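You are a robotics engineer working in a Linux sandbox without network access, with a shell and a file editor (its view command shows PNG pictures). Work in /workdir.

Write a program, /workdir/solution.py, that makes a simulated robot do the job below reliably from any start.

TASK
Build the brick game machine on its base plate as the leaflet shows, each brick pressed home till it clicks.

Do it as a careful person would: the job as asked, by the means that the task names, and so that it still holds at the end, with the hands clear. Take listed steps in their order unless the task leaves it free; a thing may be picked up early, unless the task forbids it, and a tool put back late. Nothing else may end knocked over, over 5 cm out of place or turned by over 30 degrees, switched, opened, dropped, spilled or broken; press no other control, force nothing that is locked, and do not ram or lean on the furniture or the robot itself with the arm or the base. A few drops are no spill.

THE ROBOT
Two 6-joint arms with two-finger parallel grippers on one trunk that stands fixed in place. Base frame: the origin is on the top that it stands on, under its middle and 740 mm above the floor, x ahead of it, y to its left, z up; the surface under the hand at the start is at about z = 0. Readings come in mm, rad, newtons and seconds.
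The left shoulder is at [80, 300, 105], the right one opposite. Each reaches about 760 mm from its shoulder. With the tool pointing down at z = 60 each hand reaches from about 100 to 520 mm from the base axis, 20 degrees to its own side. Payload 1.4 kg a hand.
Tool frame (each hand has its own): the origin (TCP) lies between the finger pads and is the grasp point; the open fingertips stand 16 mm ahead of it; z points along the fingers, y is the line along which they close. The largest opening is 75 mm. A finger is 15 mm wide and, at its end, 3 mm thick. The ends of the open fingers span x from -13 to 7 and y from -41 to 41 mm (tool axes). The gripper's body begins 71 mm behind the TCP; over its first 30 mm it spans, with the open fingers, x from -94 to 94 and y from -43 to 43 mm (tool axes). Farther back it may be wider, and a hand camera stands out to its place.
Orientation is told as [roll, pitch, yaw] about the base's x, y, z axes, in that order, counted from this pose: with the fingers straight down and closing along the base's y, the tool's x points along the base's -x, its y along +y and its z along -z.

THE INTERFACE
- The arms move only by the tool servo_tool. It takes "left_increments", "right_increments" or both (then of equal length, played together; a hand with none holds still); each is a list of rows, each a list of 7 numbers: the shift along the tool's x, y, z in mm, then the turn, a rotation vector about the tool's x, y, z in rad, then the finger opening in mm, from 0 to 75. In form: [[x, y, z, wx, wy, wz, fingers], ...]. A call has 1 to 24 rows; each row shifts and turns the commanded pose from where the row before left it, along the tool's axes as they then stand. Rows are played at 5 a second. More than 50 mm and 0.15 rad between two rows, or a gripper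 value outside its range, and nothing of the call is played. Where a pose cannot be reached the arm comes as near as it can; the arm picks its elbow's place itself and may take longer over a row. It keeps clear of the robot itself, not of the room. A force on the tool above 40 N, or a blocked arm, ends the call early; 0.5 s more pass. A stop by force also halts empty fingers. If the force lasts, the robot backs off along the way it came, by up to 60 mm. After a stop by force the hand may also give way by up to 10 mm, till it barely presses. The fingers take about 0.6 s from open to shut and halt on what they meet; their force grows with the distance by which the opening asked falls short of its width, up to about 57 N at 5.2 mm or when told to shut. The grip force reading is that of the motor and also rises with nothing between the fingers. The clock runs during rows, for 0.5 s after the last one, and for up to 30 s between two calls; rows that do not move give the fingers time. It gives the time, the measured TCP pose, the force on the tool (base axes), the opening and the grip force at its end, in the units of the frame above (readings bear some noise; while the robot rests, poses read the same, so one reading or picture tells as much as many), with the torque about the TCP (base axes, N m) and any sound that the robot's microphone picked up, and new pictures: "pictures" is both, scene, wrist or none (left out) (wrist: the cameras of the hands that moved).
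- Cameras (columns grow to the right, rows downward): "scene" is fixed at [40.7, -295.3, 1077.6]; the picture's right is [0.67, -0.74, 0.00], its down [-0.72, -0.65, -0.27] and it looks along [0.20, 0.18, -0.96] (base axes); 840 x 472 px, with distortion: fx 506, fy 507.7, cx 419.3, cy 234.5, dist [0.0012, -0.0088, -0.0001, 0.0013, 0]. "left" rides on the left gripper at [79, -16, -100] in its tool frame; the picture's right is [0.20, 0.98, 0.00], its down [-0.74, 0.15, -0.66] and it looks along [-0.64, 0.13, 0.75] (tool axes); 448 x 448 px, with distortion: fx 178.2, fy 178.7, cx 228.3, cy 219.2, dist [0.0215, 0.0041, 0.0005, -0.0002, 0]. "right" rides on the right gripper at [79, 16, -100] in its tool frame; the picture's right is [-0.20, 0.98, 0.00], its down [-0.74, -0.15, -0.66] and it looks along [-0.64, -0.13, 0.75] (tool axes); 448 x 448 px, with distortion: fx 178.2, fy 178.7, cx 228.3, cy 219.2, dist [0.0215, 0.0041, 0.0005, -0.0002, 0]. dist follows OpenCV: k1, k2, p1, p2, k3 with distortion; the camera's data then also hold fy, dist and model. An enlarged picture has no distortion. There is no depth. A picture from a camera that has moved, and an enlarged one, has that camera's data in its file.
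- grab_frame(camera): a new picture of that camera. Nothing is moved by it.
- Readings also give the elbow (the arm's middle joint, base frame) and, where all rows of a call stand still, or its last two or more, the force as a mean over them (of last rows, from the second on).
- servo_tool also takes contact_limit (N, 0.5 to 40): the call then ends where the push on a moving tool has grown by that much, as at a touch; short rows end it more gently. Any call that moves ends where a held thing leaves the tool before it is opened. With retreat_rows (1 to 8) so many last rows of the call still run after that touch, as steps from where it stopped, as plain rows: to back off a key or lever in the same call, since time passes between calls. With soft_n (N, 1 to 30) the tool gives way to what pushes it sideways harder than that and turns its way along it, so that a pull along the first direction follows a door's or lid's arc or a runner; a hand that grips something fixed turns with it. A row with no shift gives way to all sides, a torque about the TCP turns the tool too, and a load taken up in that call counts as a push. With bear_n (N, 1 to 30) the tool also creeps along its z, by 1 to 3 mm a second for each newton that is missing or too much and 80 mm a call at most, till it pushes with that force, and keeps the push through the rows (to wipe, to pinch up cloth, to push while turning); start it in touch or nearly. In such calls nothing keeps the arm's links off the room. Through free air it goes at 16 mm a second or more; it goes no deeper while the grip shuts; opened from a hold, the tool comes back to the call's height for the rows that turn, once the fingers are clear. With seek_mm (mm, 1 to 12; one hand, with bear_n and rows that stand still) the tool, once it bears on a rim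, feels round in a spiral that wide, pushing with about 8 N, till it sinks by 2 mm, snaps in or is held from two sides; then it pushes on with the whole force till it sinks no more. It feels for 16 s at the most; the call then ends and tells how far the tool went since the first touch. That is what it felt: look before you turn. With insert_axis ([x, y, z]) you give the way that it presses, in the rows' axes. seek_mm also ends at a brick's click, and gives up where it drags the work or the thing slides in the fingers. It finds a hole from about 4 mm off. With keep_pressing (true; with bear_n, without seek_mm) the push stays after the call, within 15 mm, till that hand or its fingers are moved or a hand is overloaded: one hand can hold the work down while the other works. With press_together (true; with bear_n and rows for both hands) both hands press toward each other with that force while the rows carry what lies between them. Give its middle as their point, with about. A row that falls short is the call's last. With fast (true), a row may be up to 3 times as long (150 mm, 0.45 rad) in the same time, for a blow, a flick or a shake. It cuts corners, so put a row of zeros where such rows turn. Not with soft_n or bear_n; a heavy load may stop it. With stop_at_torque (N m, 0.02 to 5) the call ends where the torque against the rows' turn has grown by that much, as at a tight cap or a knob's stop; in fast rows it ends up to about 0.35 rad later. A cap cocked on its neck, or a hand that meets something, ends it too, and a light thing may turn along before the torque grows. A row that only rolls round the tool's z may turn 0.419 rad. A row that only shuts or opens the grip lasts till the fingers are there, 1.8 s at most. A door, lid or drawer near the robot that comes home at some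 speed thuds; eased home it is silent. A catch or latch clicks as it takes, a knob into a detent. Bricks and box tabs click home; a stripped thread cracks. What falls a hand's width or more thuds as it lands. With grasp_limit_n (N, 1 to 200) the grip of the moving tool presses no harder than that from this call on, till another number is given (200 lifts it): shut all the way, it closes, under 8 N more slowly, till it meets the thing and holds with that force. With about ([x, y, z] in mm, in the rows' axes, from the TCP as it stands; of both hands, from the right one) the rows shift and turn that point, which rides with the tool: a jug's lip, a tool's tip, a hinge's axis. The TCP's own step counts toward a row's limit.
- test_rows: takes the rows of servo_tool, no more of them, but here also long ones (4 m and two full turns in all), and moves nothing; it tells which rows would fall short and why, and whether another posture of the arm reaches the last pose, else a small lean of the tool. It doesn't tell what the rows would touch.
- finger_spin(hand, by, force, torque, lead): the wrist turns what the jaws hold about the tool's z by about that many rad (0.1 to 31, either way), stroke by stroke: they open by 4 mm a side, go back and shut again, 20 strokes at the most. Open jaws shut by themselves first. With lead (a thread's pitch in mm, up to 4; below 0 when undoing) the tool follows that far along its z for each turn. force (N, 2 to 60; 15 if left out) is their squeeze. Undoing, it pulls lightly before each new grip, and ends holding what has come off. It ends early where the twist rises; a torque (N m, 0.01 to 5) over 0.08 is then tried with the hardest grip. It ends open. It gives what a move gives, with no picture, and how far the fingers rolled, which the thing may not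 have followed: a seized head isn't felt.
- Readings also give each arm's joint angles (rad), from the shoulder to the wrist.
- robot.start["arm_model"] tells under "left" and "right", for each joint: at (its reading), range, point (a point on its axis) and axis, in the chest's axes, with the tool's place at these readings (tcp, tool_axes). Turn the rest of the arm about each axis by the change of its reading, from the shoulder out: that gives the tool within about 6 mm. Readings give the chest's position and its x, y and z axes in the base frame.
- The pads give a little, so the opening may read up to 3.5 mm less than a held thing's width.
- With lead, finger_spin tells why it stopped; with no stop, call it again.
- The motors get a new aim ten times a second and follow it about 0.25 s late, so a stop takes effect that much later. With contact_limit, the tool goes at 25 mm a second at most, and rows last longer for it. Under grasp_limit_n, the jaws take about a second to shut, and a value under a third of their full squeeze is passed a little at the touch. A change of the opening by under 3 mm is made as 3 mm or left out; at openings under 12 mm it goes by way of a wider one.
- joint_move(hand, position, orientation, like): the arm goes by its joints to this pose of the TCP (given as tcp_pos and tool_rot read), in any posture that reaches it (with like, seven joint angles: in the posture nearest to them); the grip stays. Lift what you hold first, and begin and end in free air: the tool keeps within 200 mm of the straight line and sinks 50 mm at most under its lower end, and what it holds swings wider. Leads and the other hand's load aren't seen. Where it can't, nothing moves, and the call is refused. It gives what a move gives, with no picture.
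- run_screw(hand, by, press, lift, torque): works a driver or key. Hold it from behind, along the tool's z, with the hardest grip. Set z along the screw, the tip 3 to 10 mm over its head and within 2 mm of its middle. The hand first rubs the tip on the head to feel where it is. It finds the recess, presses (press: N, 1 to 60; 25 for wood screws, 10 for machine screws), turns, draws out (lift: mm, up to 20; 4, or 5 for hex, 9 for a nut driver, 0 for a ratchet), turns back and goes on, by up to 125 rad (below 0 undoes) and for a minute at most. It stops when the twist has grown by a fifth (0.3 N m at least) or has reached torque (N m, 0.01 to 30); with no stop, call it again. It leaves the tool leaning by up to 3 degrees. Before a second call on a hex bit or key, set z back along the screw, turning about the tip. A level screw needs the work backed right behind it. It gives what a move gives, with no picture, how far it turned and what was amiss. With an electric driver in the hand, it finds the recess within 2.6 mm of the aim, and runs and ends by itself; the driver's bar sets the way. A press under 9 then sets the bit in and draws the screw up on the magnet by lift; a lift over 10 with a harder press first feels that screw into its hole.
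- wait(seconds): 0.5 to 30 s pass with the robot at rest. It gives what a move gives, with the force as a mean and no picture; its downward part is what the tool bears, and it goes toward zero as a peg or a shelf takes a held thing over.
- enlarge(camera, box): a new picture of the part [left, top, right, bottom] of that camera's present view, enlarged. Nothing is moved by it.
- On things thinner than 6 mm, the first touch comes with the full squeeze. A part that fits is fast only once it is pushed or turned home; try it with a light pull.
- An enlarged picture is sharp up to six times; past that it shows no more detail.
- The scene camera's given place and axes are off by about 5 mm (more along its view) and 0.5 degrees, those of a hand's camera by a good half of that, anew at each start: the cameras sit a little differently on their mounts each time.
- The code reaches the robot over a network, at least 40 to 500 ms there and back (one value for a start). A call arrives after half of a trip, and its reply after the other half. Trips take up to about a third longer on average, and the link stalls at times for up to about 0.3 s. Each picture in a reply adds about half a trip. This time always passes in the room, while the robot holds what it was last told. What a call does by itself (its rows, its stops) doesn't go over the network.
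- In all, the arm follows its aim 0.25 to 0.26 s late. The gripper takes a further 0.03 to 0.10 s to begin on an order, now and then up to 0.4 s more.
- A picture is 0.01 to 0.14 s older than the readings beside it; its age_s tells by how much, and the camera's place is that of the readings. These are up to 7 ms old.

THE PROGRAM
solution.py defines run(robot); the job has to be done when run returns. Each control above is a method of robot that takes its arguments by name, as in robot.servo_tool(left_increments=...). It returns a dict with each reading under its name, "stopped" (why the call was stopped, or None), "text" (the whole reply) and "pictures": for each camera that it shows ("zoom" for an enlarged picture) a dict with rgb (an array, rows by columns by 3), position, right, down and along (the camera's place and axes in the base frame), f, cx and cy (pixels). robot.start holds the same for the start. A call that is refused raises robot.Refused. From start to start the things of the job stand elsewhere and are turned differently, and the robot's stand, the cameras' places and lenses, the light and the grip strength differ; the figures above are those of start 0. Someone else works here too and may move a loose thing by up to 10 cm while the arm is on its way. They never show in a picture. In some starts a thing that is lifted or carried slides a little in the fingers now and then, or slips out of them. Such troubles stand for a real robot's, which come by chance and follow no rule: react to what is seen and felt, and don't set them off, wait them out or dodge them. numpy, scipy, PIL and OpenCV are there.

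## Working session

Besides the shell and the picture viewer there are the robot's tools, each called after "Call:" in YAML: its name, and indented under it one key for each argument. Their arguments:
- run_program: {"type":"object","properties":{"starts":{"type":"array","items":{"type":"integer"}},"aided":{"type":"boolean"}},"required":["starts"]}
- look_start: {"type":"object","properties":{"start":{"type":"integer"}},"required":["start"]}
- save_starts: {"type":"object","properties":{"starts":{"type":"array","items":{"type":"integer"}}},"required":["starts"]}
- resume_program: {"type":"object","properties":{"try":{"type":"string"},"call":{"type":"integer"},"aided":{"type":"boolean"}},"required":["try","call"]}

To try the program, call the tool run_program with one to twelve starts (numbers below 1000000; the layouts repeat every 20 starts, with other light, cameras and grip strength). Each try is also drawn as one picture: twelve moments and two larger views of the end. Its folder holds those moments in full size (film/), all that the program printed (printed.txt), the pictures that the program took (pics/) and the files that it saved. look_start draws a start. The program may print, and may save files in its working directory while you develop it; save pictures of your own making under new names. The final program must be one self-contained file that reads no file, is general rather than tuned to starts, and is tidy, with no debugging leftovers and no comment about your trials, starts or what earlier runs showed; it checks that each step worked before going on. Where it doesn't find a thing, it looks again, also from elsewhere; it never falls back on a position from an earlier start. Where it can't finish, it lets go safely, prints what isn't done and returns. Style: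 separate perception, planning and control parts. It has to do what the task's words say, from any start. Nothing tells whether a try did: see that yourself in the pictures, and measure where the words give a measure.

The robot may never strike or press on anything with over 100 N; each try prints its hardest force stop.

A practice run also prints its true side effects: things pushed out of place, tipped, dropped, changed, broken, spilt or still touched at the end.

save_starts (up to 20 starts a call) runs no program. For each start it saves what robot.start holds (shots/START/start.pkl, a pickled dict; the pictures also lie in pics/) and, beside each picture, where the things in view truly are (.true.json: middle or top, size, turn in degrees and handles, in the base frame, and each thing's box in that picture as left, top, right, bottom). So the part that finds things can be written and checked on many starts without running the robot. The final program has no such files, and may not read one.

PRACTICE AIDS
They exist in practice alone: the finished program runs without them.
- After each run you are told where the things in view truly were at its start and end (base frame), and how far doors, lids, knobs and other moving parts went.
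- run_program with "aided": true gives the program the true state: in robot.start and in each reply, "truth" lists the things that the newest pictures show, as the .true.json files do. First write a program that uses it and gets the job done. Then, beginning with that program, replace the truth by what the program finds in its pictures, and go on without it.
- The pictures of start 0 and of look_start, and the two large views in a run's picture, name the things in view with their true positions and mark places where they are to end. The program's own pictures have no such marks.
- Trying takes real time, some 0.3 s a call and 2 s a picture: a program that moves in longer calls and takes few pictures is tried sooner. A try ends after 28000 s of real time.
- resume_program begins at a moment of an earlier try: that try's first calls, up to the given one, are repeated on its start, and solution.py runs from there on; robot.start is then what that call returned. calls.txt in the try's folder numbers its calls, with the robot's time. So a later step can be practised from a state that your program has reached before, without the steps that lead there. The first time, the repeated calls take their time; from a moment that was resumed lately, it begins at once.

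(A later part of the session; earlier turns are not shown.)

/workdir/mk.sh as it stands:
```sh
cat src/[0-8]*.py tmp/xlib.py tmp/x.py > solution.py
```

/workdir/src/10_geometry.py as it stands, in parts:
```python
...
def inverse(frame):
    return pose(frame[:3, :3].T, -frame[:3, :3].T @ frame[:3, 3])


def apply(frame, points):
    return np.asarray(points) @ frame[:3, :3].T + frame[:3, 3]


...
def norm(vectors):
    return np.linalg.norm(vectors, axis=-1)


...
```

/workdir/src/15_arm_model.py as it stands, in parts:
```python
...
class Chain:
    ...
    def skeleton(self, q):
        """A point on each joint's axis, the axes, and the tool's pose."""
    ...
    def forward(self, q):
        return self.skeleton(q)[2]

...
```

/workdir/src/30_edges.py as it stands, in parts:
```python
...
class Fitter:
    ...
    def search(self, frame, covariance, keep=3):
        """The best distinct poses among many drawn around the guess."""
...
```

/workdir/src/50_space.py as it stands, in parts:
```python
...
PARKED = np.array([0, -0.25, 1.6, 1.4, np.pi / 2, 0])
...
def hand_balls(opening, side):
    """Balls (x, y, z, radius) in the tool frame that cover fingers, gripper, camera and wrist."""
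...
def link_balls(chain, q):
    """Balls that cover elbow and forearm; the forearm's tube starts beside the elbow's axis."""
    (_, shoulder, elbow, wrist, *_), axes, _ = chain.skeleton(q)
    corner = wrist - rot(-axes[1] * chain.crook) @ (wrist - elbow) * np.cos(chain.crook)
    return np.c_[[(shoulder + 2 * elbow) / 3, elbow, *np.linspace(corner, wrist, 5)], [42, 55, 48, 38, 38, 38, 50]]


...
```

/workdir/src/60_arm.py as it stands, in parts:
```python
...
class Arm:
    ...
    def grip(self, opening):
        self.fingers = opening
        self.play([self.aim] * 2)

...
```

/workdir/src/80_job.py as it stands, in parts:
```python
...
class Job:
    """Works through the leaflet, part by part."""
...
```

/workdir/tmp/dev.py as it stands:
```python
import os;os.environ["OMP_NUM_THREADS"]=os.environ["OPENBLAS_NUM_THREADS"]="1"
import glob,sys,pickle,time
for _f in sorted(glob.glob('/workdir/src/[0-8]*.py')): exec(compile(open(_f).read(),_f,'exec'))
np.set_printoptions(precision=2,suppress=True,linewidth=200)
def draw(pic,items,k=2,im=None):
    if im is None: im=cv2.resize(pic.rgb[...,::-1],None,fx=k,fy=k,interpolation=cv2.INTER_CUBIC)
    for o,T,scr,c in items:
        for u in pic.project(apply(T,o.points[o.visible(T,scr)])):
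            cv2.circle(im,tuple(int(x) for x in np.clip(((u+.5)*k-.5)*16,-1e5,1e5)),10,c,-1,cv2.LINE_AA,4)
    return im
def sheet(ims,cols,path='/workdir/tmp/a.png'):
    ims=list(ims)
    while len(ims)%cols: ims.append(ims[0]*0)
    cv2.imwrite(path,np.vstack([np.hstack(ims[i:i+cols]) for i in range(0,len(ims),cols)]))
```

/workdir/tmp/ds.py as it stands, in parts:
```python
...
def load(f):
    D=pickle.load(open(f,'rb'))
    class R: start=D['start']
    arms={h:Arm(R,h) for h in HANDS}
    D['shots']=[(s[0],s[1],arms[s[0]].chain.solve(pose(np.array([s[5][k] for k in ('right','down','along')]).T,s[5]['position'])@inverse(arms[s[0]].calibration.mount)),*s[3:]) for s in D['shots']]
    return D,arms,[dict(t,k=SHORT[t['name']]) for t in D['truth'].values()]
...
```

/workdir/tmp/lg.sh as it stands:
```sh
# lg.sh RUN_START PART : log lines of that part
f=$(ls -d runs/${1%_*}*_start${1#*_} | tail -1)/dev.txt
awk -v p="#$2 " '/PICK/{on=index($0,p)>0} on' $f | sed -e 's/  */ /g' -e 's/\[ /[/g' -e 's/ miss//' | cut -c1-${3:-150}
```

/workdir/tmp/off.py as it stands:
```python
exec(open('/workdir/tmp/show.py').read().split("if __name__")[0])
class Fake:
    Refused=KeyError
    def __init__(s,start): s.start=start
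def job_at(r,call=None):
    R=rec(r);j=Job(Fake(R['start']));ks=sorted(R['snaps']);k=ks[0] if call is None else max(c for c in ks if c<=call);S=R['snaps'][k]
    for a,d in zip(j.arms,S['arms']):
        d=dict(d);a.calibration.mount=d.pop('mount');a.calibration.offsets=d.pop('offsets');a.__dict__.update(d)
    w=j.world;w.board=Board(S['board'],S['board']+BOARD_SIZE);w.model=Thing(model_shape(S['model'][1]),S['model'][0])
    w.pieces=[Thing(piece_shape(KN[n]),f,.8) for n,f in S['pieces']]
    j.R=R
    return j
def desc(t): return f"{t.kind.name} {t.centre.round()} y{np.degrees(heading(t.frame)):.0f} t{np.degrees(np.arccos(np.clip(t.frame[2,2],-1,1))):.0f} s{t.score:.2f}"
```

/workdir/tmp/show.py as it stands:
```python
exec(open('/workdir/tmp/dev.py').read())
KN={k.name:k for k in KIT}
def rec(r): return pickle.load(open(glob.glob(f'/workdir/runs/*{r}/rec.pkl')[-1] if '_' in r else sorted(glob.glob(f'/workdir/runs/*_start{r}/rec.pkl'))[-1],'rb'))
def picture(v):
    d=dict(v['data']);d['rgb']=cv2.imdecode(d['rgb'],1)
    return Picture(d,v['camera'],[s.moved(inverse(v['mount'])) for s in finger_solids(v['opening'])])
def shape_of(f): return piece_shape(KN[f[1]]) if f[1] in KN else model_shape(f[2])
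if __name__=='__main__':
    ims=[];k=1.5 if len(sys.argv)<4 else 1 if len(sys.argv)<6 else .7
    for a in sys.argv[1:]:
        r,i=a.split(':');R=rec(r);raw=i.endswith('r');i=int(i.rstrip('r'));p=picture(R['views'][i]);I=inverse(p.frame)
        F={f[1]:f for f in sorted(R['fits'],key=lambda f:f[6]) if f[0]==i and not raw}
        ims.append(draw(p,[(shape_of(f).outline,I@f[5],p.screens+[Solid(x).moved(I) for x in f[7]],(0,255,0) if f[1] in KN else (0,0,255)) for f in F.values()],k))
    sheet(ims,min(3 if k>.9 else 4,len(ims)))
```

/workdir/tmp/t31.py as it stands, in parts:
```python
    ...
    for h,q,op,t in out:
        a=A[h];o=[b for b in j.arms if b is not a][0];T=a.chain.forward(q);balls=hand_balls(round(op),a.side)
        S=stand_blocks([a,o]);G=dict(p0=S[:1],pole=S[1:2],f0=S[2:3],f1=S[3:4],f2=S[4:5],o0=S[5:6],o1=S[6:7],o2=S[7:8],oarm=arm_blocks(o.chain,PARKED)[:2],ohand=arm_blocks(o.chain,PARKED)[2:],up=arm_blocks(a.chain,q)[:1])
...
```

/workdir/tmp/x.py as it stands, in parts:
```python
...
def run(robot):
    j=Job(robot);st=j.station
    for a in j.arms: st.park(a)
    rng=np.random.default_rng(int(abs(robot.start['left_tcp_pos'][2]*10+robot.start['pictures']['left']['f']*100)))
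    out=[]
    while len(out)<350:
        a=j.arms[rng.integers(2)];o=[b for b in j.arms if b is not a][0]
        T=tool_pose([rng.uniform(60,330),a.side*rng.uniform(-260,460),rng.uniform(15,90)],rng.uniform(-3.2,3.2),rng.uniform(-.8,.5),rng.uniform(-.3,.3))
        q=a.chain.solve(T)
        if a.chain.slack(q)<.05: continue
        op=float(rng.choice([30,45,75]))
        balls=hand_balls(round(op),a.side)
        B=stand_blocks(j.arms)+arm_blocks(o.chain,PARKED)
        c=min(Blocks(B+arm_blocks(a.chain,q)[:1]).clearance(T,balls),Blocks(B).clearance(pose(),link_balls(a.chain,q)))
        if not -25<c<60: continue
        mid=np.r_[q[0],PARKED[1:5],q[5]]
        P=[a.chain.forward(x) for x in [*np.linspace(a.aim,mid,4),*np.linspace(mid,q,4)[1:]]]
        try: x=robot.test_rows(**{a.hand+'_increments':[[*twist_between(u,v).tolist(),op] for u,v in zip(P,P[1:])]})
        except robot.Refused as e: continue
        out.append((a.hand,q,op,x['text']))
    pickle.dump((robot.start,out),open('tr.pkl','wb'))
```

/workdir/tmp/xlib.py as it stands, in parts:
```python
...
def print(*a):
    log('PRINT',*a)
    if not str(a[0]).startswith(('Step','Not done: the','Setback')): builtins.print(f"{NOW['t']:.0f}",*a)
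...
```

```bash
cd /workdir && cat > tmp/t32.py <<'EOF'
exec(open('/workdir/tmp/off.py').read())
rows=pickle.load(open('tmp/rows.pkl','rb'))
start,_=pickle.load(open(f'runs/029_start0/tr.pkl','rb'));j=Job(Fake(start));A={a.hand:a for a in j.arms}
for s,h,q,op,d,m,f,t in rows:
    k=min(d,key=d.get)
    if f==6 and d[k]>4:
        a=A[h];T=a.chain.forward(q);ks=sorted(d,key=d.get)[:3]
        print(s,h[0],op,'tcp',(T[:3,3]*[1,a.side,1]).round(),'base in tool',apply(inverse(T),a.chain.base).round(),'short',m,'other' in t,[(x[0]+x[1],round(d[x])) for x in ks])
EOF
python3 tmp/t32.py
```

```text
0 r 45.0 tcp [193. 335.  42.] base in tool [  17. -126.  -82.] short 11.0 False [('f2fin', 18), ('f2body', 21), ('upbody', 25)]
0 r 45.0 tcp [ 83. 150.  49.] base in tool [ -28. -142.  -72.] short 13.0 False [('upfin', 29), ('upbody', 30), ('f2fin', 31)]
0 l 30.0 tcp [101. 168.  16.] base in tool [ -39. -151.  -51.] short 20.0 False [('f0fin', 9), ('f2fin', 36), ('f2body', 38)]
0 r 30.0 tcp [ 99. 200.  53.] base in tool [  33. -106.  -45.] short 25.0 False [('f2fin', 9), ('f2body', 10), ('upbody', 12)]
0 l 45.0 tcp [110. 422.  40.] base in tool [105.  88. -52.] short 23.0 False [('f0fin', 10), ('upcam', 15), ('f2cam', 24)]
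0 l 75.0 tcp [200. 395.  22.] base in tool [ -35.  143. -118.] short 21.0 False [('f2fin', 10), ('f0fin', 21), ('f2body', 24)]
0 r 45.0 tcp [102. 208.  45.] base in tool [ 61.  92. -41.] short 48.0 False [('upcam', 10), ('f2fin', 14), ('f2cam', 14)]
0 r 30.0 tcp [169. 190.  75.] base in tool [-101.  113.  -42.] short 17.0 False [('upbody', 14), ('f2body', 15), ('f2fin', 15)]
0 r 45.0 tcp [143. 210.  26.] base in tool [-44. 128. -54.] short 22.0 False [('f2fin', 7), ('f2body', 15), ('upbody', 24)]
0 r 75.0 tcp [ 75. 447.  23.] base in tool [ -29. -146.  -80.] short 19.0 False [('f0fin', 5), ('f2fin', 20), ('upfin', 28)]
200 l 30.0 tcp [ 60. 162.  28.] base in tool [  58.   84. -121.] short 22.0 False [('f2cam', 10), ('f2body', 17), ('upbody', 24)]
200 r 45.0 tcp [ 63. 423.  70.] base in tool [ 38. 119. -29.] short 16.0 False [('upfin', 12), ('f2fin', 18), ('f2body', 26)]
200 r 30.0 tcp [ 90. 455.  28.] base in tool [ -34. -159.  -68.] short 17.0 False [('f0fin', 32), ('upbody', 45), ('f2fin', 47)]
200 r 30.0 tcp [141. 391.  22.] base in tool [109. -91. -40.] short 4.0 False [('f0fin', 22), ('upcam', 32), ('f2cam', 40)]
200 l 45.0 tcp [ 95. 176.  32.] base in tool [ 49. 127. -60.] short 19.0 False [('f0fin', 8), ('f2fin', 23), ('f2body', 31)]
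200 l 45.0 tcp [143. 183.  22.] base in tool [  -9. -140.  -88.] short 30.0 False [('f0fin', 16), ('f2fin', 17), ('upbody', 27)]
200 l 75.0 tcp [226. 262.  24.] base in tool [ -47. -129. -129.] short 13.0 False [('f2wr', 5), ('f2body', 10), ('f0fin', 15)]
200 r 75.0 tcp [ 72. 176.  48.] base in tool [-44. 128. -20.] short 28.0 False [('f2fin', 5), ('upfin', 6), ('f2body', 28)]
200 l 30.0 tcp [ 99. 459.  26.] base in tool [  19. -136. -119.] short 7.0 False [('f0fin', 35), ('f2body', 41), ('f2cam', 45)]
200 l 75.0 tcp [208. 165.  37.] base in tool [ -81. -171.  -93.] short 5.0 False [('f0fin', 35), ('f2fin', 35), ('polewr', 42)]
200 r 45.0 tcp [ 88. 431.  68.] base in tool [ 10. 124. -62.] short 15.0 False [('upfin', 14), ('f2fin', 19), ('upbody', 20)]
200 r 45.0 tcp [191. 248.  19.] base in tool [ -61. -118.  -98.] short 27.0 False [('f2fin', 5), ('f2body', 9), ('f1fin', 22)]
200 l 30.0 tcp [ 190. -220.   15.] base in tool [ 400. -152. -335.] short 8.0 True [('ohandwr', 9), ('oarmbody', 10), ('o2body', 12)]
217 l 30.0 tcp [193. 356.  58.] base in tool [ -15. -120.  -92.] short 13.0 False [('upbody', 4), ('f2body', 9), ('f2fin', 19)]
217 r 45.0 tcp [189. 185.  43.] base in tool [ -89.  113. -113.] short 26.0 False [('f2body', 8), ('f2fin', 11), ('f2wr', 12)]
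217 r 30.0 tcp [118. 167.  32.] base in tool [  -7. -117. -113.] short 22.0 False [('f2body', 6), ('f2wr', 16), ('f2fin', 20)]
217 l 30.0 tcp [172. 126.  17.] base in tool [  61.   76. -203.] short 26.0 False [('f0cam', 7), ('f2wr', 17), ('upwr', 28)]
217 r 45.0 tcp [ 62. 180.  68.] base in tool [ 52. 107. -40.] short 4.0 False [('upfin', 13), ('f2fin', 16), ('f2cam', 19)]
217 l 30.0 tcp [128. 390.  85.] base in tool [-35. 109.  -4.] short 9.0 False [('f2fin', 10), ('upfin', 13), ('f2body', 20)]
217 l 75.0 tcp [ 73. 429.  36.] base in tool [  3. 131. -67.] short 42.0 False [('f2fin', 9), ('f0fin', 10), ('upbody', 21)]
217 r 45.0 tcp [ 65. 156.  60.] base in tool [  53. -140.  -20.] short 8.0 False [('polelink', 26), ('polewr', 30), ('f0fin', 41)]
217 l 30.0 tcp [ 299. -173.   70.] base in tool [ 406.  266. -217.] short 40.0 True [('ohandwr', 6), ('ohandbody', 11), ('ohandlink', 25)]
217 l 30.0 tcp [ 82. 161.  47.] base in tool [ 17. 133. -72.] short 24.0 False [('f2body', 23), ('upbody', 24), ('f0fin', 28)]
217 l 30.0 tcp [ 202. -152.   19.] base in tool [ -93. -429. -197.] short 18.0 False [('polelink', 10), ('o0fin', 23), ('o0body', 36)]
217 l 45.0 tcp [186. 216.  34.] base in tool [ -26. -140.  -89.] short 4.0 False [('f2fin', 15), ('f2body', 17), ('upbody', 27)]
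```

View /workdir/runs/027_start207/film.png

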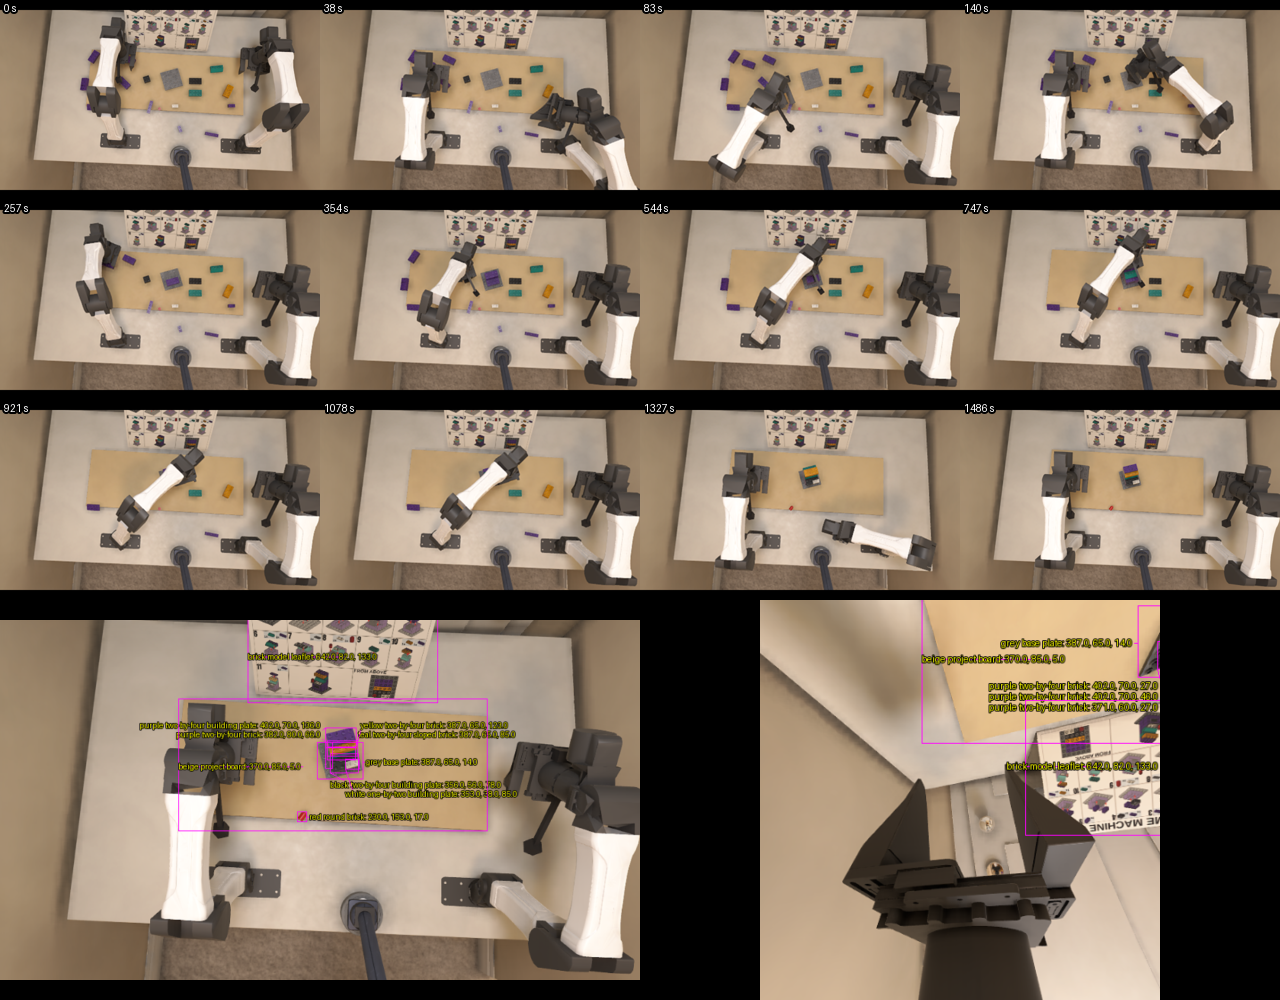

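```bash
cd /workdir && cat > tmp/t33.py <<'EOF'
exec(open('/workdir/tmp/off.py').read())
from scipy.optimize import minimize
rows=pickle.load(open('tmp/rows.pkl','rb'))
start,_=pickle.load(open(f'runs/029_start0/tr.pkl','rb'));j=Job(Fake(start));A={a.hand:a for a in j.arms}
im=np.full((800,1600,3),255,np.uint8)
for s,h,q,op,d,m,f,t in rows:
    k=min(d,key=d.get)
    if f not in (None,6) or k[0] not in ('f0','f1','f2','up'): continue
    a=A[h];T=a.chain.forward(q);b=apply(inverse(T),a.chain.base*[1,1,0]+[0,0,90])
    c=(0,0,255) if f else (0,160,0)
    cv2.circle(im,(int(400+2*b[0]),int(400+2*b[1]*a.side)),3 if op<50 else 5,c,-1 if abs(b[2]+70)<45 else 1)
    p=(apply(T,[-22,0,-40])-a.chain.base)*[1,a.side,1]
    cv2.circle(im,(int(1000+2*p[0]),int(400+2*p[1])),3 if op<50 else 5,c,-1)
for x in (400,1000):
    cv2.circle(im,(x,400),3,0,-1)
    for r in (100,150):cv2.circle(im,(x,400),2*r,(200,200,200),1)
cv2.imwrite('tmp/a.png',im)
EOF
python3 tmp/t33.py
```

```text
(no output)
```

View /workdir/tmp/a.png

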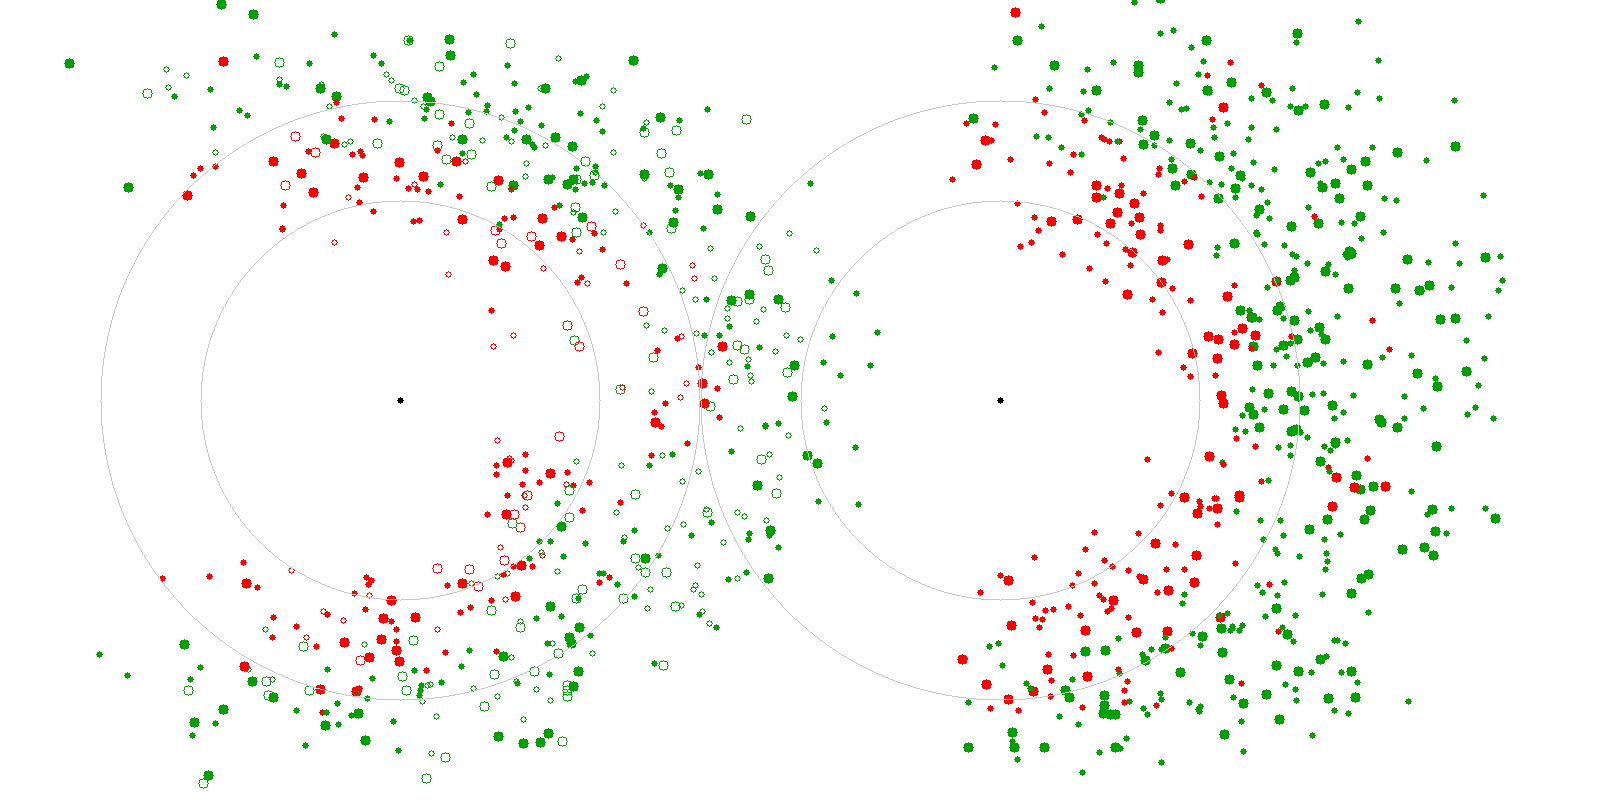

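```bash
cd /workdir && sed -i 's/balls=hand_balls(round(op),a.side)/balls=hand_balls(75,a.side)/' tmp/t31.py && python3 tmp/t31.py | tail -24; python3 tmp/t32.py
```

```text
('f2', 'body') ok 6 [6, 7, 21, 23, 38, 50] bad 17 [-17, -17, -17, -16, -15, -15, -15, -15, -8, -6]
('f2', 'cam') ok 91 [-20, -13, -10, -6, -1, 0] bad 30 [-9, -9, -8, -7, -7, -7, -3, -2, 0, 10]
('f2', 'fin') ok 135 [-12, -11, -8, -8, -7, -7] bad 102 [4, 4, 5, 5, 5, 7, 8, 9, 10, 16]
('f2', 'wr') ok 6 [-3, 6, 30, 32, 42, 53] bad 1 [5]
('o2', 'body') ok 2 [9, 15] bad 2 [-17, -13]
('o2', 'cam') ok 4 [-7, 7, 16, 55] bad 2 [-22, -1]
('o2', 'fin') ok 11 [-12, -8, 1, 5, 11, 29] bad 5 [-25, -25, -17, -13, -8]
('oarm', 'cam') ok 1 [-1] bad 0 []
('oarm', 'fin') ok 3 [-5, -2, 2] bad 4 [-17, -16, -16, -9]
('ohand', 'body') ok 44 [-24, -23, -20, -12, -8, -7] bad 3 [-17, -15, -8]
('ohand', 'cam') ok 9 [7, 14, 15, 27, 31, 38] bad 0 []
('ohand', 'fin') ok 16 [-8, 10, 22, 32, 33, 35] bad 0 []
('ohand', 'link') ok 19 [-10, 8, 11, 14, 17, 18] bad 0 []
('ohand', 'wr') ok 9 [-20, -6, -6, -1, 4, 25] bad 3 [-21, 2, 6]
('p0', 'cam') ok 8 [3, 16, 18, 19, 27, 28] bad 0 []
('p0', 'fin') ok 26 [-2, 4, 6, 10, 10, 11] bad 1 [-17]
('pole', 'body') ok 11 [-21, -18, -14, -10, 12, 17] bad 0 []
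('pole', 'cam') ok 81 [-24, -22, -22, -21, -21, -19] bad 0 []
('pole', 'fin') ok 82 [-22, -21, -20, -17, -17, -16] bad 8 [-38, -34, -34, -25, -20, -20, -20, -19]
('pole', 'link') ok 59 [-22, -20, -18, -16, -15, -14] bad 10 [-23, -22, -21, -15, -12, -12, -3, 2, 10, 26]
('pole', 'wr') ok 32 [-24, -20, -17, -17, -16, -16] bad 1 [-12]
('up', 'cam') ok 102 [-16, -16, -10, -7, -6, -5] bad 19 [-17, -17, -16, -16, -8, -7, -7, -7, -7, -1]
('up', 'fin') ok 27 [4, 5, 10, 11, 12, 13] bad 4 [-27, -25, 0, 2]
Counter({None: 801, 6: 222, 3: 10, 4: 9, 5: 8})
0 r 45.0 tcp [ 83. 150.  49.] base in tool [ -28. -142.  -72.] short 13.0 False [('f2fin', 16), ('upfin', 18), ('f0fin', 20)]
0 l 45.0 tcp [110. 422.  40.] base in tool [105.  88. -52.] short 23.0 False [('f0fin', 4), ('upcam', 15), ('f2cam', 24)]
0 l 75.0 tcp [200. 395.  22.] base in tool [ -35.  143. -118.] short 21.0 False [('f2fin', 10), ('f0fin', 21), ('f2body', 24)]
0 r 45.0 tcp [102. 208.  45.] base in tool [ 61.  92. -41.] short 48.0 False [('f2fin', 5), ('upcam', 10), ('upfin', 11)]
0 r 75.0 tcp [ 75. 447.  23.] base in tool [ -29. -146.  -80.] short 19.0 False [('f0fin', 5), ('f2fin', 20), ('upfin', 28)]
200 l 30.0 tcp [ 60. 162.  28.] base in tool [  58.   84. -121.] short 22.0 False [('f2cam', 10), ('f0fin', 14), ('f2body', 17)]
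200 r 30.0 tcp [ 90. 455.  28.] base in tool [ -34. -159.  -68.] short 17.0 False [('f0fin', 14), ('f2fin', 25), ('upfin', 34)]
200 l 30.0 tcp [126. 363.  89.] base in tool [68. 57. 25.] short 4.0 False [('f2fin', 5), ('upfin', 8), ('upcam', 26)]
200 l 45.0 tcp [ 95. 176.  32.] base in tool [ 49. 127. -60.] short 19.0 False [('f2fin', 8), ('f0fin', 9), ('upfin', 28)]
200 l 75.0 tcp [226. 262.  24.] base in tool [ -47. -129. -129.] short 13.0 False [('f2wr', 5), ('f2body', 10), ('f0fin', 15)]
200 r 75.0 tcp [ 72. 176.  48.] base in tool [-44. 128. -20.] short 28.0 False [('f2fin', 5), ('upfin', 6), ('f2body', 28)]
200 l 30.0 tcp [ 99. 459.  26.] base in tool [  19. -136. -119.] short 7.0 False [('f0fin', 16), ('f2fin', 29), ('f2body', 41)]
200 l 75.0 tcp [208. 165.  37.] base in tool [ -81. -171.  -93.] short 5.0 False [('f0fin', 35), ('f2fin', 35), ('polewr', 42)]
217 l 30.0 tcp [172. 126.  17.] base in tool [  61.   76. -203.] short 26.0 False [('f0cam', 7), ('f2wr', 17), ('upwr', 28)]
217 l 75.0 tcp [ 73. 429.  36.] base in tool [  3. 131. -67.] short 42.0 False [('f2fin', 9), ('f0fin', 10), ('upbody', 21)]
217 r 45.0 tcp [ 65. 156.  60.] base in tool [  53. -140.  -20.] short 8.0 False [('polelink', 26), ('polewr', 30), ('upfin', 30)]
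217 l 30.0 tcp [ 299. -173.   70.] base in tool [ 406.  266. -217.] short 40.0 True [('ohandwr', 6), ('ohandbody', 11), ('ohandlink', 25)]
217 l 30.0 tcp [ 82. 161.  47.] base in tool [ 17. 133. -72.] short 24.0 False [('f2fin', 7), ('f0fin', 15), ('f2body', 23)]
217 l 30.0 tcp [ 202. -152.   19.] base in tool [ -93. -429. -197.] short 18.0 False [('polelink', 10), ('o0fin', 25), ('o0body', 36)]
```

```bash
cd /workdir
cat tmp/t20.py; cat tmp/ds.py; cat tmp/truth.py; ls tmp/*.pkl
```

```text
exec(open('/workdir/tmp/ds.py').read())
from multiprocessing import Pool
def world(s):
    T=[dict(t,k=SHORT[t['name']]) for t in truth(s)];b=[t for t in T if t['k']=='BASE'][0]
    # board from which pieces stand on it
    best=max(((x,y) for x in range(160,240,3) for y in np.arange(-440,-360,5)+b['centre'][1]),key=lambda c:sum((min(0,d) if t['foot_top_z'][0]>7 else -abs(d+5)*.3 if 3<t['tilt']<50 else min(0,-d-10)) for t in T if t['k']!='BRD' for d in [Board(np.array(c),np.array(c)+BOARD_SIZE).inside(np.array(t['centre']))]))
    w=World(Board(np.array(best),np.array(best)+BOARD_SIZE),Thing(model_shape(1),pose(rot(Z*np.radians(b['yaw'])),[*b['centre'][:2],9])))
    for t in T:
        if t['k'] in('BASE','BRD'):continue
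        sh=piece_shape(KINDS[t['k']]);c=np.array(t['centre']);R=turn(Z*np.radians(t['yaw']+(90 if t['k']=='SLO' or t['k']=='RED' else 0)))
        if t['tilt']>50:R=R@turn(X*np.pi/2*(1 if s%2 else -1))
        elif t['tilt']>3:R=turn(np.array([-Y,X,Y,-X])[np.r_[c[:2]-w.board.low,w.board.high-c[:2]].argmin()]*np.radians(t['tilt']))@R
        w.pieces.append(Thing(sh,shift(c)@R@shift(-sh.centre)))
    return w
def one(s):
    class R: start=pickle.load(open(f'/workdir/shots/{s}/start.pkl','rb'))
    arms=[Arm(R,h) for h in HANDS];w=world(s);t0=time.time();w.model.frame=best_heading(arms,w);o=f'{s} y{np.degrees(heading(w.model.frame))+90:.0f} {time.time()-t0:.0f}s '
    for n,part in enumerate(LEAFLET[1:],1):
        w.model.shape=model_shape(n)
        if not any(p.kind is part.kind for p in w.pieces):continue
        for i in range(4):
            m=Planner(arms,w,part,collections.Counter()).next_move()
            if m is None:o+=f'!!{NAME[part.kind]}{n}';break
            if m.spot is None:w.pieces.remove(m.piece);o+=f'{m.arm.hand[0]}{m.cost:.0f}';break
            o+=m.arm.hand[0].upper()+'>';m.piece.frame=m.spot
        o+=' '
    return o+f'{time.time()-t0:.0f}s'
if __name__=='__main__':print(*Pool(2).map(one,[int(a) for a in sys.argv[1:]] or range(20),1),sep='\n')
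exec(open('/workdir/tmp/dev.py').read())
sys.path.append('/workdir/tmp');from truth import truth,SHORT
cv2.setNumThreads(1)
KINDS=dict(P24=PURPLE_2X4,P12=PURPLE_1X2,P14=PURPLE_1X4,BASE=BASE_PLATE,K22=BLACK_2X2,SLO=TEAL_SLOPE,KPL=BLACK_PLATE,T24=TEAL_2X4,RED=RED_ROUND,WHI=WHITE_PLATE,Y24=YELLOW_2X4,PPL=PURPLE_PLATE)
NAME={v:k for k,v in KINDS.items()}
FILES=sorted(glob.glob('/workdir/runs/02[34]*/survey.pkl'))
def load(f):
    D=pickle.load(open(f,'rb'))
    class R: start=D['start']
    arms={h:Arm(R,h) for h in HANDS}
    D['shots']=[(s[0],s[1],arms[s[0]].chain.solve(pose(np.array([s[5][k] for k in ('right','down','along')]).T,s[5]['position'])@inverse(arms[s[0]].calibration.mount)),*s[3:]) for s in D['shots']]
    return D,arms,[dict(t,k=SHORT[t['name']]) for t in D['truth'].values()]
def pic(arms,s):
    c=arms[s[0]].calibration;return Picture(s[5],c.tool(s[2],s[3])@c.mount,arms[s[0]].screens())
def cached(f):
    D,arms,T=load(f)
    for h,(m,o) in pickle.load(open(f.replace('runs','tmp').replace('/survey',''),'rb')).items(): arms[h].calibration.mount=m;arms[h].calibration.offsets=o
    return D,arms,T
import json,glob,numpy as np
def truth(s):
    seen={}
    for f in glob.glob(f'/workdir/shots/{s%20}/pics/*.true.json'):
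        d=json.load(open(f)); d=d if isinstance(d,list) else d['things']
        for t in d: seen[(t['name'],tuple(t['centre']))]=t
    return list(seen.values())
SHORT={'purple two-by-four brick':'P24','purple one-by-two brick':'P12','purple one-by-four brick':'P14','grey base plate':'BASE','black two-by-two brick':'K22','teal two-by-four sloped brick':'SLO','black two-by-four building plate':'KPL','teal two-by-four brick':'T24','red round brick':'RED','white one-by-two building plate':'WHI','yellow two-by-four brick':'Y24','purple two-by-four building plate':'PPL','beige project board':'BRD'}
if __name__=='__main__':
    for s in range(20):
        print(s,' '.join(f"{SHORT[t['name']]}({t['centre'][0]:.0f},{t['centre'][1]:.0f}{',t%d'%t['tilt'] if t['tilt'] else ''})" for t in truth(s)))
tmp/023_start16.pkl
tmp/023_start4.pkl
tmp/024_start20.pkl
tmp/024_start21.pkl
tmp/024_start23.pkl
tmp/024_start25.pkl
tmp/024_start26.pkl
tmp/024_start27.pkl
tmp/024_start30.pkl
tmp/024_start31.pkl
tmp/024_start33.pkl
tmp/024_start34.pkl
tmp/024_start37.pkl
tmp/024_start38.pkl
tmp/cal16.pkl
tmp/cal18.pkl
tmp/det.pkl
tmp/q.pkl
tmp/rows.pkl
tmp/seated.pkl
```

```bash
cd /workdir && python3 - <<'EOF'
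s=open('tmp/x.py').read()
s=s.replace("    rng=np","    for a in j.arms: a.grip(30)\n    rng=np").replace("op=float(rng.choice([30,45,75]))","op=30.").replace("-25<c<60","-20<c<35").replace("rng.uniform(-.8,.5)","rng.uniform(-.9,.9)").replace("<350","<500")
open('tmp/x.py','w').write(s)
EOF
sed -i 's/^PARKED = .*/PARKED = np.array([0, -0.55, 1.55, 1.4, np.pi \/ 2, 0])/' src/50_space.py; sh mk.sh; python3 - <<'EOF'
exec(open('/workdir/tmp/off.py').read())
j=job_at('200');a=j.arms[0]
print(a.chain.skeleton(PARKED)[0],a.chain.forward(PARKED))
EOF
```

```text
[[ 60.   300.   105.  ]
 [ 80.   300.   105.  ]
 [-58.01 300.   330.11]
 [115.8  300.   513.01]
 [165.79 300.   458.44]
 [165.79 300.   458.44]] [[ -0.74   0.     0.68 245.72]
 [  0.     1.     0.   299.93]
 [ -0.68   0.    -0.74 306.09]
 [  0.     0.     0.     1.  ]]
```

Call:
run_program:
  starts: [4,14]

```text
start 4: the program ran to its end; ended at 72 s after 504 calls; force stops 0; side effects: none; picture: runs/030_start4/film.png
truly, at the start (base frame, mm): grey base plate middle [381.0, -220.0, 14.0], turned -79.0 degrees; purple two-by-four brick middle [344.0, 196.0, 17.0], turned -180.0 degrees; purple two-by-four brick middle [508.0, 108.0, 21.0], turned -21.0 degrees; black two-by-two brick middle [340.0, 131.0, 21.0], turned 77.0 degrees; purple two-by-four brick middle [457.0, 201.0, 18.0], turned 73.0 degrees; purple one-by-two brick middle [94.0, -429.0, 12.0], turned 9.0 degrees; purple one-by-two brick middle [135.0, -310.0, 12.0], turned 59.0 degrees; purple two-by-four brick middle [489.0, -247.0, 21.0], turned -84.0 degrees; purple two-by-four brick middle [363.0, -84.0, 21.0], turned 48.0 degrees; purple one-by-four brick middle [151.0, -543.0, 12.0], turned 91.0 degrees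; teal two-by-four sloped brick middle [418.0, -545.0, 21.0], turned -175.0 degrees; black two-by-four building plate middle [383.0, -462.0, 14.0], turned 125.0 degrees; red round brick middle [113.0, -54.0, 12.0], turned 41.0 degrees; white one-by-two building plate middle [154.0, -9.0, 5.0], turned -173.0 degrees; teal two-by-four brick middle [359.0, -343.0, 21.0], turned 89.0 degrees; yellow two-by-four brick middle [347.0, -557.0, 21.0], turned -9.0 degrees
truly, at the end (base frame, mm): grey base plate middle [381.0, -220.0, 14.0], turned -79.0 degrees; purple two-by-four brick middle [344.0, 196.0, 17.0], turned -180.0 degrees; purple two-by-four brick middle [508.0, 108.0, 21.0], turned -21.0 degrees; black two-by-two brick middle [340.0, 131.0, 21.0], turned 77.0 degrees; purple two-by-four brick middle [457.0, 201.0, 18.0], turned 73.0 degrees; purple one-by-two brick middle [94.0, -429.0, 12.0], turned 9.0 degrees; purple one-by-two brick middle [135.0, -310.0, 12.0], turned 59.0 degrees; purple two-by-four brick middle [489.0, -247.0, 21.0], turned -84.0 degrees; purple two-by-four brick middle [363.0, -84.0, 21.0], turned 48.0 degrees; purple one-by-four brick middle [151.0, -543.0, 12.0], turned 91.0 degrees; teal two-by-four sloped brick middle [418.0, -545.0, 21.0], turned -175.0 degrees; black two-by-four building plate middle [383.0, -462.0, 14.0], turned 125.0 degrees; red round brick middle [113.0, -54.0, 12.0], turned 41.0 degrees; white one-by-two building plate middle [154.0, -9.0, 5.0], turned -173.0 degrees; teal two-by-four brick middle [359.0, -343.0, 21.0], turned 89.0 degrees; yellow two-by-four brick middle [347.0, -557.0, 21.0], turned -9.0 degrees

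start 14: the program ran to its end; ended at 68 s after 504 calls; force stops 0; side effects: none; picture: runs/030_start14/film.png
truly, at the start (base frame, mm): grey base plate middle [382.0, -222.0, 14.0], turned -18.0 degrees; purple two-by-four brick middle [320.0, 88.0, 21.0], turned 54.0 degrees; purple two-by-four brick middle [382.0, -112.0, 21.0], turned 82.0 degrees; black two-by-two brick middle [395.0, 35.0, 21.0], turned -146.0 degrees; purple two-by-four brick middle [473.0, 82.0, 21.0], turned 143.0 degrees; purple one-by-two brick middle [192.0, -554.0, 12.0], turned 143.0 degrees; purple one-by-two brick middle [218.0, -268.0, 8.0], turned 104.0 degrees; purple two-by-four brick middle [484.0, -18.0, 21.0], turned 118.0 degrees; purple two-by-four brick middle [326.0, -7.0, 21.0], turned 93.0 degrees; purple one-by-four brick middle [99.0, -515.0, 12.0], turned -52.0 degrees; teal two-by-four sloped brick middle [447.0, -551.0, 21.0], turned 9.0 degrees; black two-by-four building plate middle [479.0, -465.0, 14.0], turned 163.0 degrees; red round brick middle [258.0, -155.0, 21.0], turned -152.0 degrees; white one-by-two building plate middle [150.0, -291.0, 5.0], turned 11.0 degrees; teal two-by-four brick middle [395.0, -313.0, 21.0], turned 3.0 degrees; purple one-by-four brick middle [205.0, -24.0, 8.0], turned 84.0 degrees
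truly, at the end (base frame, mm): grey base plate middle [382.0, -222.0, 14.0], turned -18.0 degrees; purple two-by-four brick middle [320.0, 88.0, 21.0], turned 54.0 degrees; purple two-by-four brick middle [382.0, -112.0, 21.0], turned 82.0 degrees; black two-by-two brick middle [395.0, 35.0, 21.0], turned -146.0 degrees; purple two-by-four brick middle [473.0, 82.0, 21.0], turned 143.0 degrees; purple one-by-two brick middle [192.0, -554.0, 12.0], turned 143.0 degrees; purple one-by-two brick middle [218.0, -268.0, 8.0], turned 104.0 degrees; purple two-by-four brick middle [484.0, -18.0, 21.0], turned 118.0 degrees; purple two-by-four brick middle [326.0, -7.0, 21.0], turned 93.0 degrees; purple one-by-four brick middle [99.0, -515.0, 12.0], turned -52.0 degrees; teal two-by-four sloped brick middle [447.0, -551.0, 21.0], turned 9.0 degrees; black two-by-four building plate middle [479.0, -465.0, 14.0], turned 163.0 degrees; red round brick middle [258.0, -155.0, 21.0], turned -152.0 degrees; white one-by-two building plate middle [150.0, -291.0, 5.0], turned 11.0 degrees; teal two-by-four brick middle [395.0, -313.0, 21.0], turned 3.0 degrees; purple one-by-four brick middle [205.0, -24.0, 8.0], turned 84.0 degrees
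```

```bash
cd /workdir && cat > tmp/t34.py <<'EOF'
exec(open('/workdir/tmp/off.py').read())
import re
from scipy.optimize import minimize
D=[]
for f in glob.glob('runs/0[23][90]_start*/tr.pkl'):
    start,out=pickle.load(open(f,'rb'));j=Job(Fake(start));A={a.hand:a for a in j.arms}
    for h,q,op,t in out:
        first=re.search(r'short: rows? (\d+)',t)
        if first and int(first[1])<6 or 'other arm' in t: continue
        D.append((A[h],q,30 if '030_' in f else 75,bool(first),f))
def prep(always):
    P=[]
    for a,q,op,bad,f in D:
        b=hand_balls(75 if always else op,a.side);pts,ax,T=a.chain.skeleton(q);lb=link_balls(a.chain,q)[2:]
        P.append((np.r_[apply(T,b[:,:3]),lb[:,:3]],pts[1],pts[2],ax[1],a.chain.base))
    r=np.r_[b[:,3],lb[:,3]];g=np.r_[[0]*36,[1]*(len(b)-74),[2]*32,[3]*3,[4]*3,[5]*5]
    return [np.array(x) for x in zip(*P)],r,g
y=np.array([d[3] for d in D])
def cyl(p,c,r,z0,z1):
    u=norm(p[...,:2]-c[...,None,:2])-r;v=np.maximum(z0-p[...,2],p[...,2]-z1)
    return np.hypot(np.maximum(u,0),np.maximum(v,0))+np.minimum(np.maximum(u,v),0)
def cap(p,a,b):
    d=(b-a)[:,None];t=np.clip(((p-a[:,None])*d).sum(2)/(d*d).sum(2),0,1);return norm(p-a[:,None]-t[...,None]*d)
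for always in (0,1):
    (p,sh,el,ax,base),r,g=prep(always);ob=base*[1,-1,1]
    def plate(b): return norm(np.maximum(np.abs(p-b[:,None]*[1,1,0])-[38,102,10],0))
    osh=ob+[20,0,0];O=np.array([np.minimum(plate(base),plate(ob)),np.minimum(cyl(p,base,38,0,60),cyl(p,ob,38,0,60)),np.minimum(cyl(p,base,38,0,130),cyl(p,ob,38,0,130)),
      np.minimum(cap(p,sh-20*ax,sh+20*ax),cap(p,osh-20*Y,osh+20*Y))-35,np.where(g<5,cap(p,sh,el)-25,99),cyl(p,base*0,45,0,40),cyl(p,base*0,15,0,900)])-r
    M=np.stack([O[...,g==k].min(2) for k in range(6)],2)
    def dist(v): return (M-v[:7,None,None]-v[7:]).min((0,2))
    res=minimize(lambda v:np.logaddexp(0,np.where(y,1,-1)*dist(v)/3).sum()+(v**2).sum()/300,np.zeros(13),method='Powell');d=dist(res.x)
    print(always,round(res.fun),'plate,c60,c130,j2,upper,polebase,pole',res.x[:7].round(),'tip,fin,body,wr,cam,link',res.x[7:].round(),'bad',np.sort(d[y])[-12:].round(),'ok',np.sort(d[~y])[:12].round(),y.sum(),len(y))
EOF
python3 tmp/t34.py
```

```text
0 307 plate,c60,c130,j2,upper,polebase,pole [18. -0. 21. -4.  7.  7. -0.] tip,fin,body,wr,cam,link [-1.  1. -5. -4. -1.  0.] bad [ 9.  9. 10. 10. 13. 14. 16. 16. 22. 25. 26. 29.] ok [-18. -15. -10. -10. -10. -10. -10.  -9.  -7.  -6.  -6.  -5.] 399 1981
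1 469 plate,c60,c130,j2,upper,polebase,pole [ 14.  -0.  14. -11.  10.  -1.  -2.] tip,fin,body,wr,cam,link [-3. -2.  4. -6.  4.  1.] bad [14. 15. 16. 17. 18. 19. 21. 21. 21. 23. 23. 31.] ok [-13. -12. -12. -12. -12. -12. -11. -10. -10. -10. -10.  -9.] 399 1981
```

```bash
cd /workdir && sh tmp/lg.sh 027_209 15 170 | head -24; python3 tmp/sm.py 027
```

```text
[1197 c904 v279] PICK #15 yellow 2x4 brick [332. -441. 20.] y75 t1 s0.90 right cost 3.6 facing 2 pitch -0.45 studs False None
[1203 c906 v280] found ['yellow 2x4 brick [330. -441. 21.] y75 t1 s0.94']
[1214 c917 v282] grasp err [0.42 0.97 0.61 0.33 -0.23 -0.19] pulses 3 s0.67
[1218 c921 v283] held 30.7 0.68 [-0.39 7.36 0.68 -0.26 -0.06 0.07]
[1218 c921 v283] PRINT Setback: the yellow 2x4 brick cannot be seated as it is held
[1240 c936 v284] found ['yellow 2x4 brick [152. -10. 15.] y-2 t1 s0.91']
[1240 c936 v284] PICK #15 yellow 2x4 brick [152. -10. 15.] y-2 t1 s0.91 right cost 4.0 facing 2 pitch -0.30 studs False None
[1249 c939 v285] found ['yellow 2x4 brick [149. -10. 15.] y-1 t1 s0.91']
[1260 c949 v287] grasp err [-0.99 0.68 -0.39 0.59 0.28 -0.08] pulses 4 s0.66
[1264 c953 v288] held 30.7 0.65 [0.9 7.37 -0.58 -0.62 0.05 -0.05]
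[1264 c953 v288] PRINT Setback: the yellow 2x4 brick cannot be seated as it is held
[1283 c968 v289] found ['yellow 2x4 brick [150. -6. 15.] y-1 t1 s0.92']
[1283 c968 v289] PICK #15 yellow 2x4 brick [150. -6. 15.] y-1 t1 s0.92 right cost 5.2 facing 2 pitch -0.30 studs False None
[1285 c970 v290] found ['yellow 2x4 brick [151. -6. 15.] y-1 t1 s0.92']
[1293 c977 v292] grasp err [0.54 0.63 -0.78 0.14 0.06 -0.51] pulses 1 s0.65
[1298 c981 v293] held 30.7 0.64 [-0.79 7.45 -0.26 -0.32 -0.04 -0.04]
[1298 c981 v293] PRINT Setback: the yellow 2x4 brick cannot be seated as it is held
[1317 c996 v294] found ['yellow 2x4 brick [150. -4. 15.] y-0 t1 s0.92']
[1317 c996 v294] PICK #15 yellow 2x4 brick [150. -4. 15.] y-0 t1 s0.92 right cost 6.2 facing 2 pitch -0.30 studs False None
[1319 c998 v295] found ['yellow 2x4 brick [152. -2. 15.] y-1 t1 s0.92']
[1325 c1003 v296] grasp err [0.33 0.55 -0.41 -0.05 0.19 0.03] pulses 0 s0.64
[1330 c1007 v297] held 30.7 0.64 [-0.28 7.57 -0.04 0.07 -0.02 -0.14]
[1330 c1007 v297] PRINT Setback: the yellow 2x4 brick cannot be seated as it is held
[1349 c1022 v298] found ['yellow 2x4 brick [152. -3. 15.] y-0 t1 s0.91']
027_200: 1R5pppCp 2R{short} .. 4R4pp5ppp5ppCp 5R>{lie} 5R{sight} 5R(look){lie} 5R12Cp(sear)x7 6R{lie}(sear)x5{LIMIT} T 2203
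027_201: . 2R6pppCp 3R(look){lie} . 4R6pp3Cp 5R10pp6pCp 6R8pp3ppppppCF 7L> 7R6pppppCF 8L>(look){lie} 8R6pppCp 9R4pppppCF 10R3ppppXXpCFf!f!f!f! 11R> 11R> 11L> 11L> 11L> .. 13R5pXpf!f!f!CFf! 14R7pp5ppCp 15R> 15R10ppCp 16L> 16R6pp4pppf!CF 17L> 17R9pppppCF{noclick}{noclick} T 1850
027_202: ..... 6R{DROP}(look) . 7L{closed} 7L{noseat} 7R4pppCp 8L{FORCE} 8L{lie} 8L5pppppC 9R{closed}x9 9R{sight} 9R{closedx3} 9R>{closed} 9R> 9L>{Giving up: too many tries have} T 1424
027_203: 1L5pppCp .. 4L11pppCp .. 7L6pppCp 8L> .. 10L2ppp3pppf!f!f!f!f! 11R7ppppCp 12L>{closed} 12L>{closed} 12L>(look){lie} . 13LX5ppppppCF{moved}(find)f!CF . 15R{sight} . 16R{short}x9 16R> 16LX30pppppXpf!{moved}(find){nofind}(find){nofind}(find){nofind}x4 17L>{LIMIT} T 2201
027_205: ... 4L>(look){lie}x10 4L>(look) 4L12ppCp 5L13Cp . 7L5pppCp 8L> . 9R13Cp 10L23{askew} 10L15{askew} 10L29ppp18pppCp 11R> 11R4ppCp(sear)x9{LIMIT} T 2202
027_206: 1R4pppCp . 3L(look){lie}x3 3L16Cp .. 6R3pppCp 7L6ppC2ppp 8L> . 9R> 9R6pppCp 10R6pppCp 11R6pp3pppCp 12L>{closed} 12L>{closed} 12L> . 13R> 13L> 13R4pppXXp{moved}(find)f!f!f!f! 14R{moved}(find)x16{LIMIT} T 2205
027_207: . 2L6pppCp 3L3pppCp .. 6R4pp5ppppCp . 8L> .. 10L3ppppCp 11R> . 12L6pCXpf!f!CF 13L4ppppppppthudf!f!f!f!f! . 15R> . 16L{short}x9 16L>{short} 16R> 16L7ppppCp 17L4pp2pppCp{noclick} T 1486
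027_208: 1R3pppCp .. 4R4pppCp 5R5pCpXCF .. 8L6ppppppCF . 10R6pppCp 11R(look){lie} . 12R4pXXpCFf!CFf!f! . 14R6pppppCF 15R{sight}x3 15R{noseat} . 16L> 16R6pppCp 17L9Cp{noclick} T 1569
027_209: .... 5R3pppCp .. 8L> . 9R> 9L(look){lie} 9L13Cp 10L9pp8pppppCF .. 13L4pp13pppppCF . 15R{noseat}x10 15L> 15R{noseat} 15L> 15R> 15L5pp3pCp 16R> 16L7pppppCF 17L> . T 2031
027_211: ... 4R4pp4ppp6ppp3pppCp . 6R>{lie} 6L>{lie} 6R> 6R>(look){lie} 6R>(look){lie} 6R>{lie} 6L>{lie} 6R>(look){lie} 6R>{lie} 6L>{lie} 6R>{lie} 6L>{lie} 6R>(look){lie} 6R>{lie} 6L>{lie} 6R>{lie}{Giving up: too many tries have} T 946
027_213: .... 5R> . 6R>{lie}x8 6L>{lie} 6Rx7>{lie}{Giving up: too many tries have} T 678
027_217: . 2R6pppCp 3L> . 4R(look){lie} ... 7L> . 8L> .. 10R9{askew} . 11R> 11R7pp3ppCp 12R(look){lie} 12R{short} . 13R>{lie} 13L>{lie} 13R>{closed} 13R>{lie} 13L>{liex4} 13R>{closed} 13R> 13R7pppXXp{moved}(find)f!f!f!f! 14R{moved}(find){nofinx3d} 14R{moved}(find){nofind}(find){nofind}(find) 14R{moved}(find) 14R{moved}(find){nofind}(find){nofind}(find){LIMIT} T 2200
```

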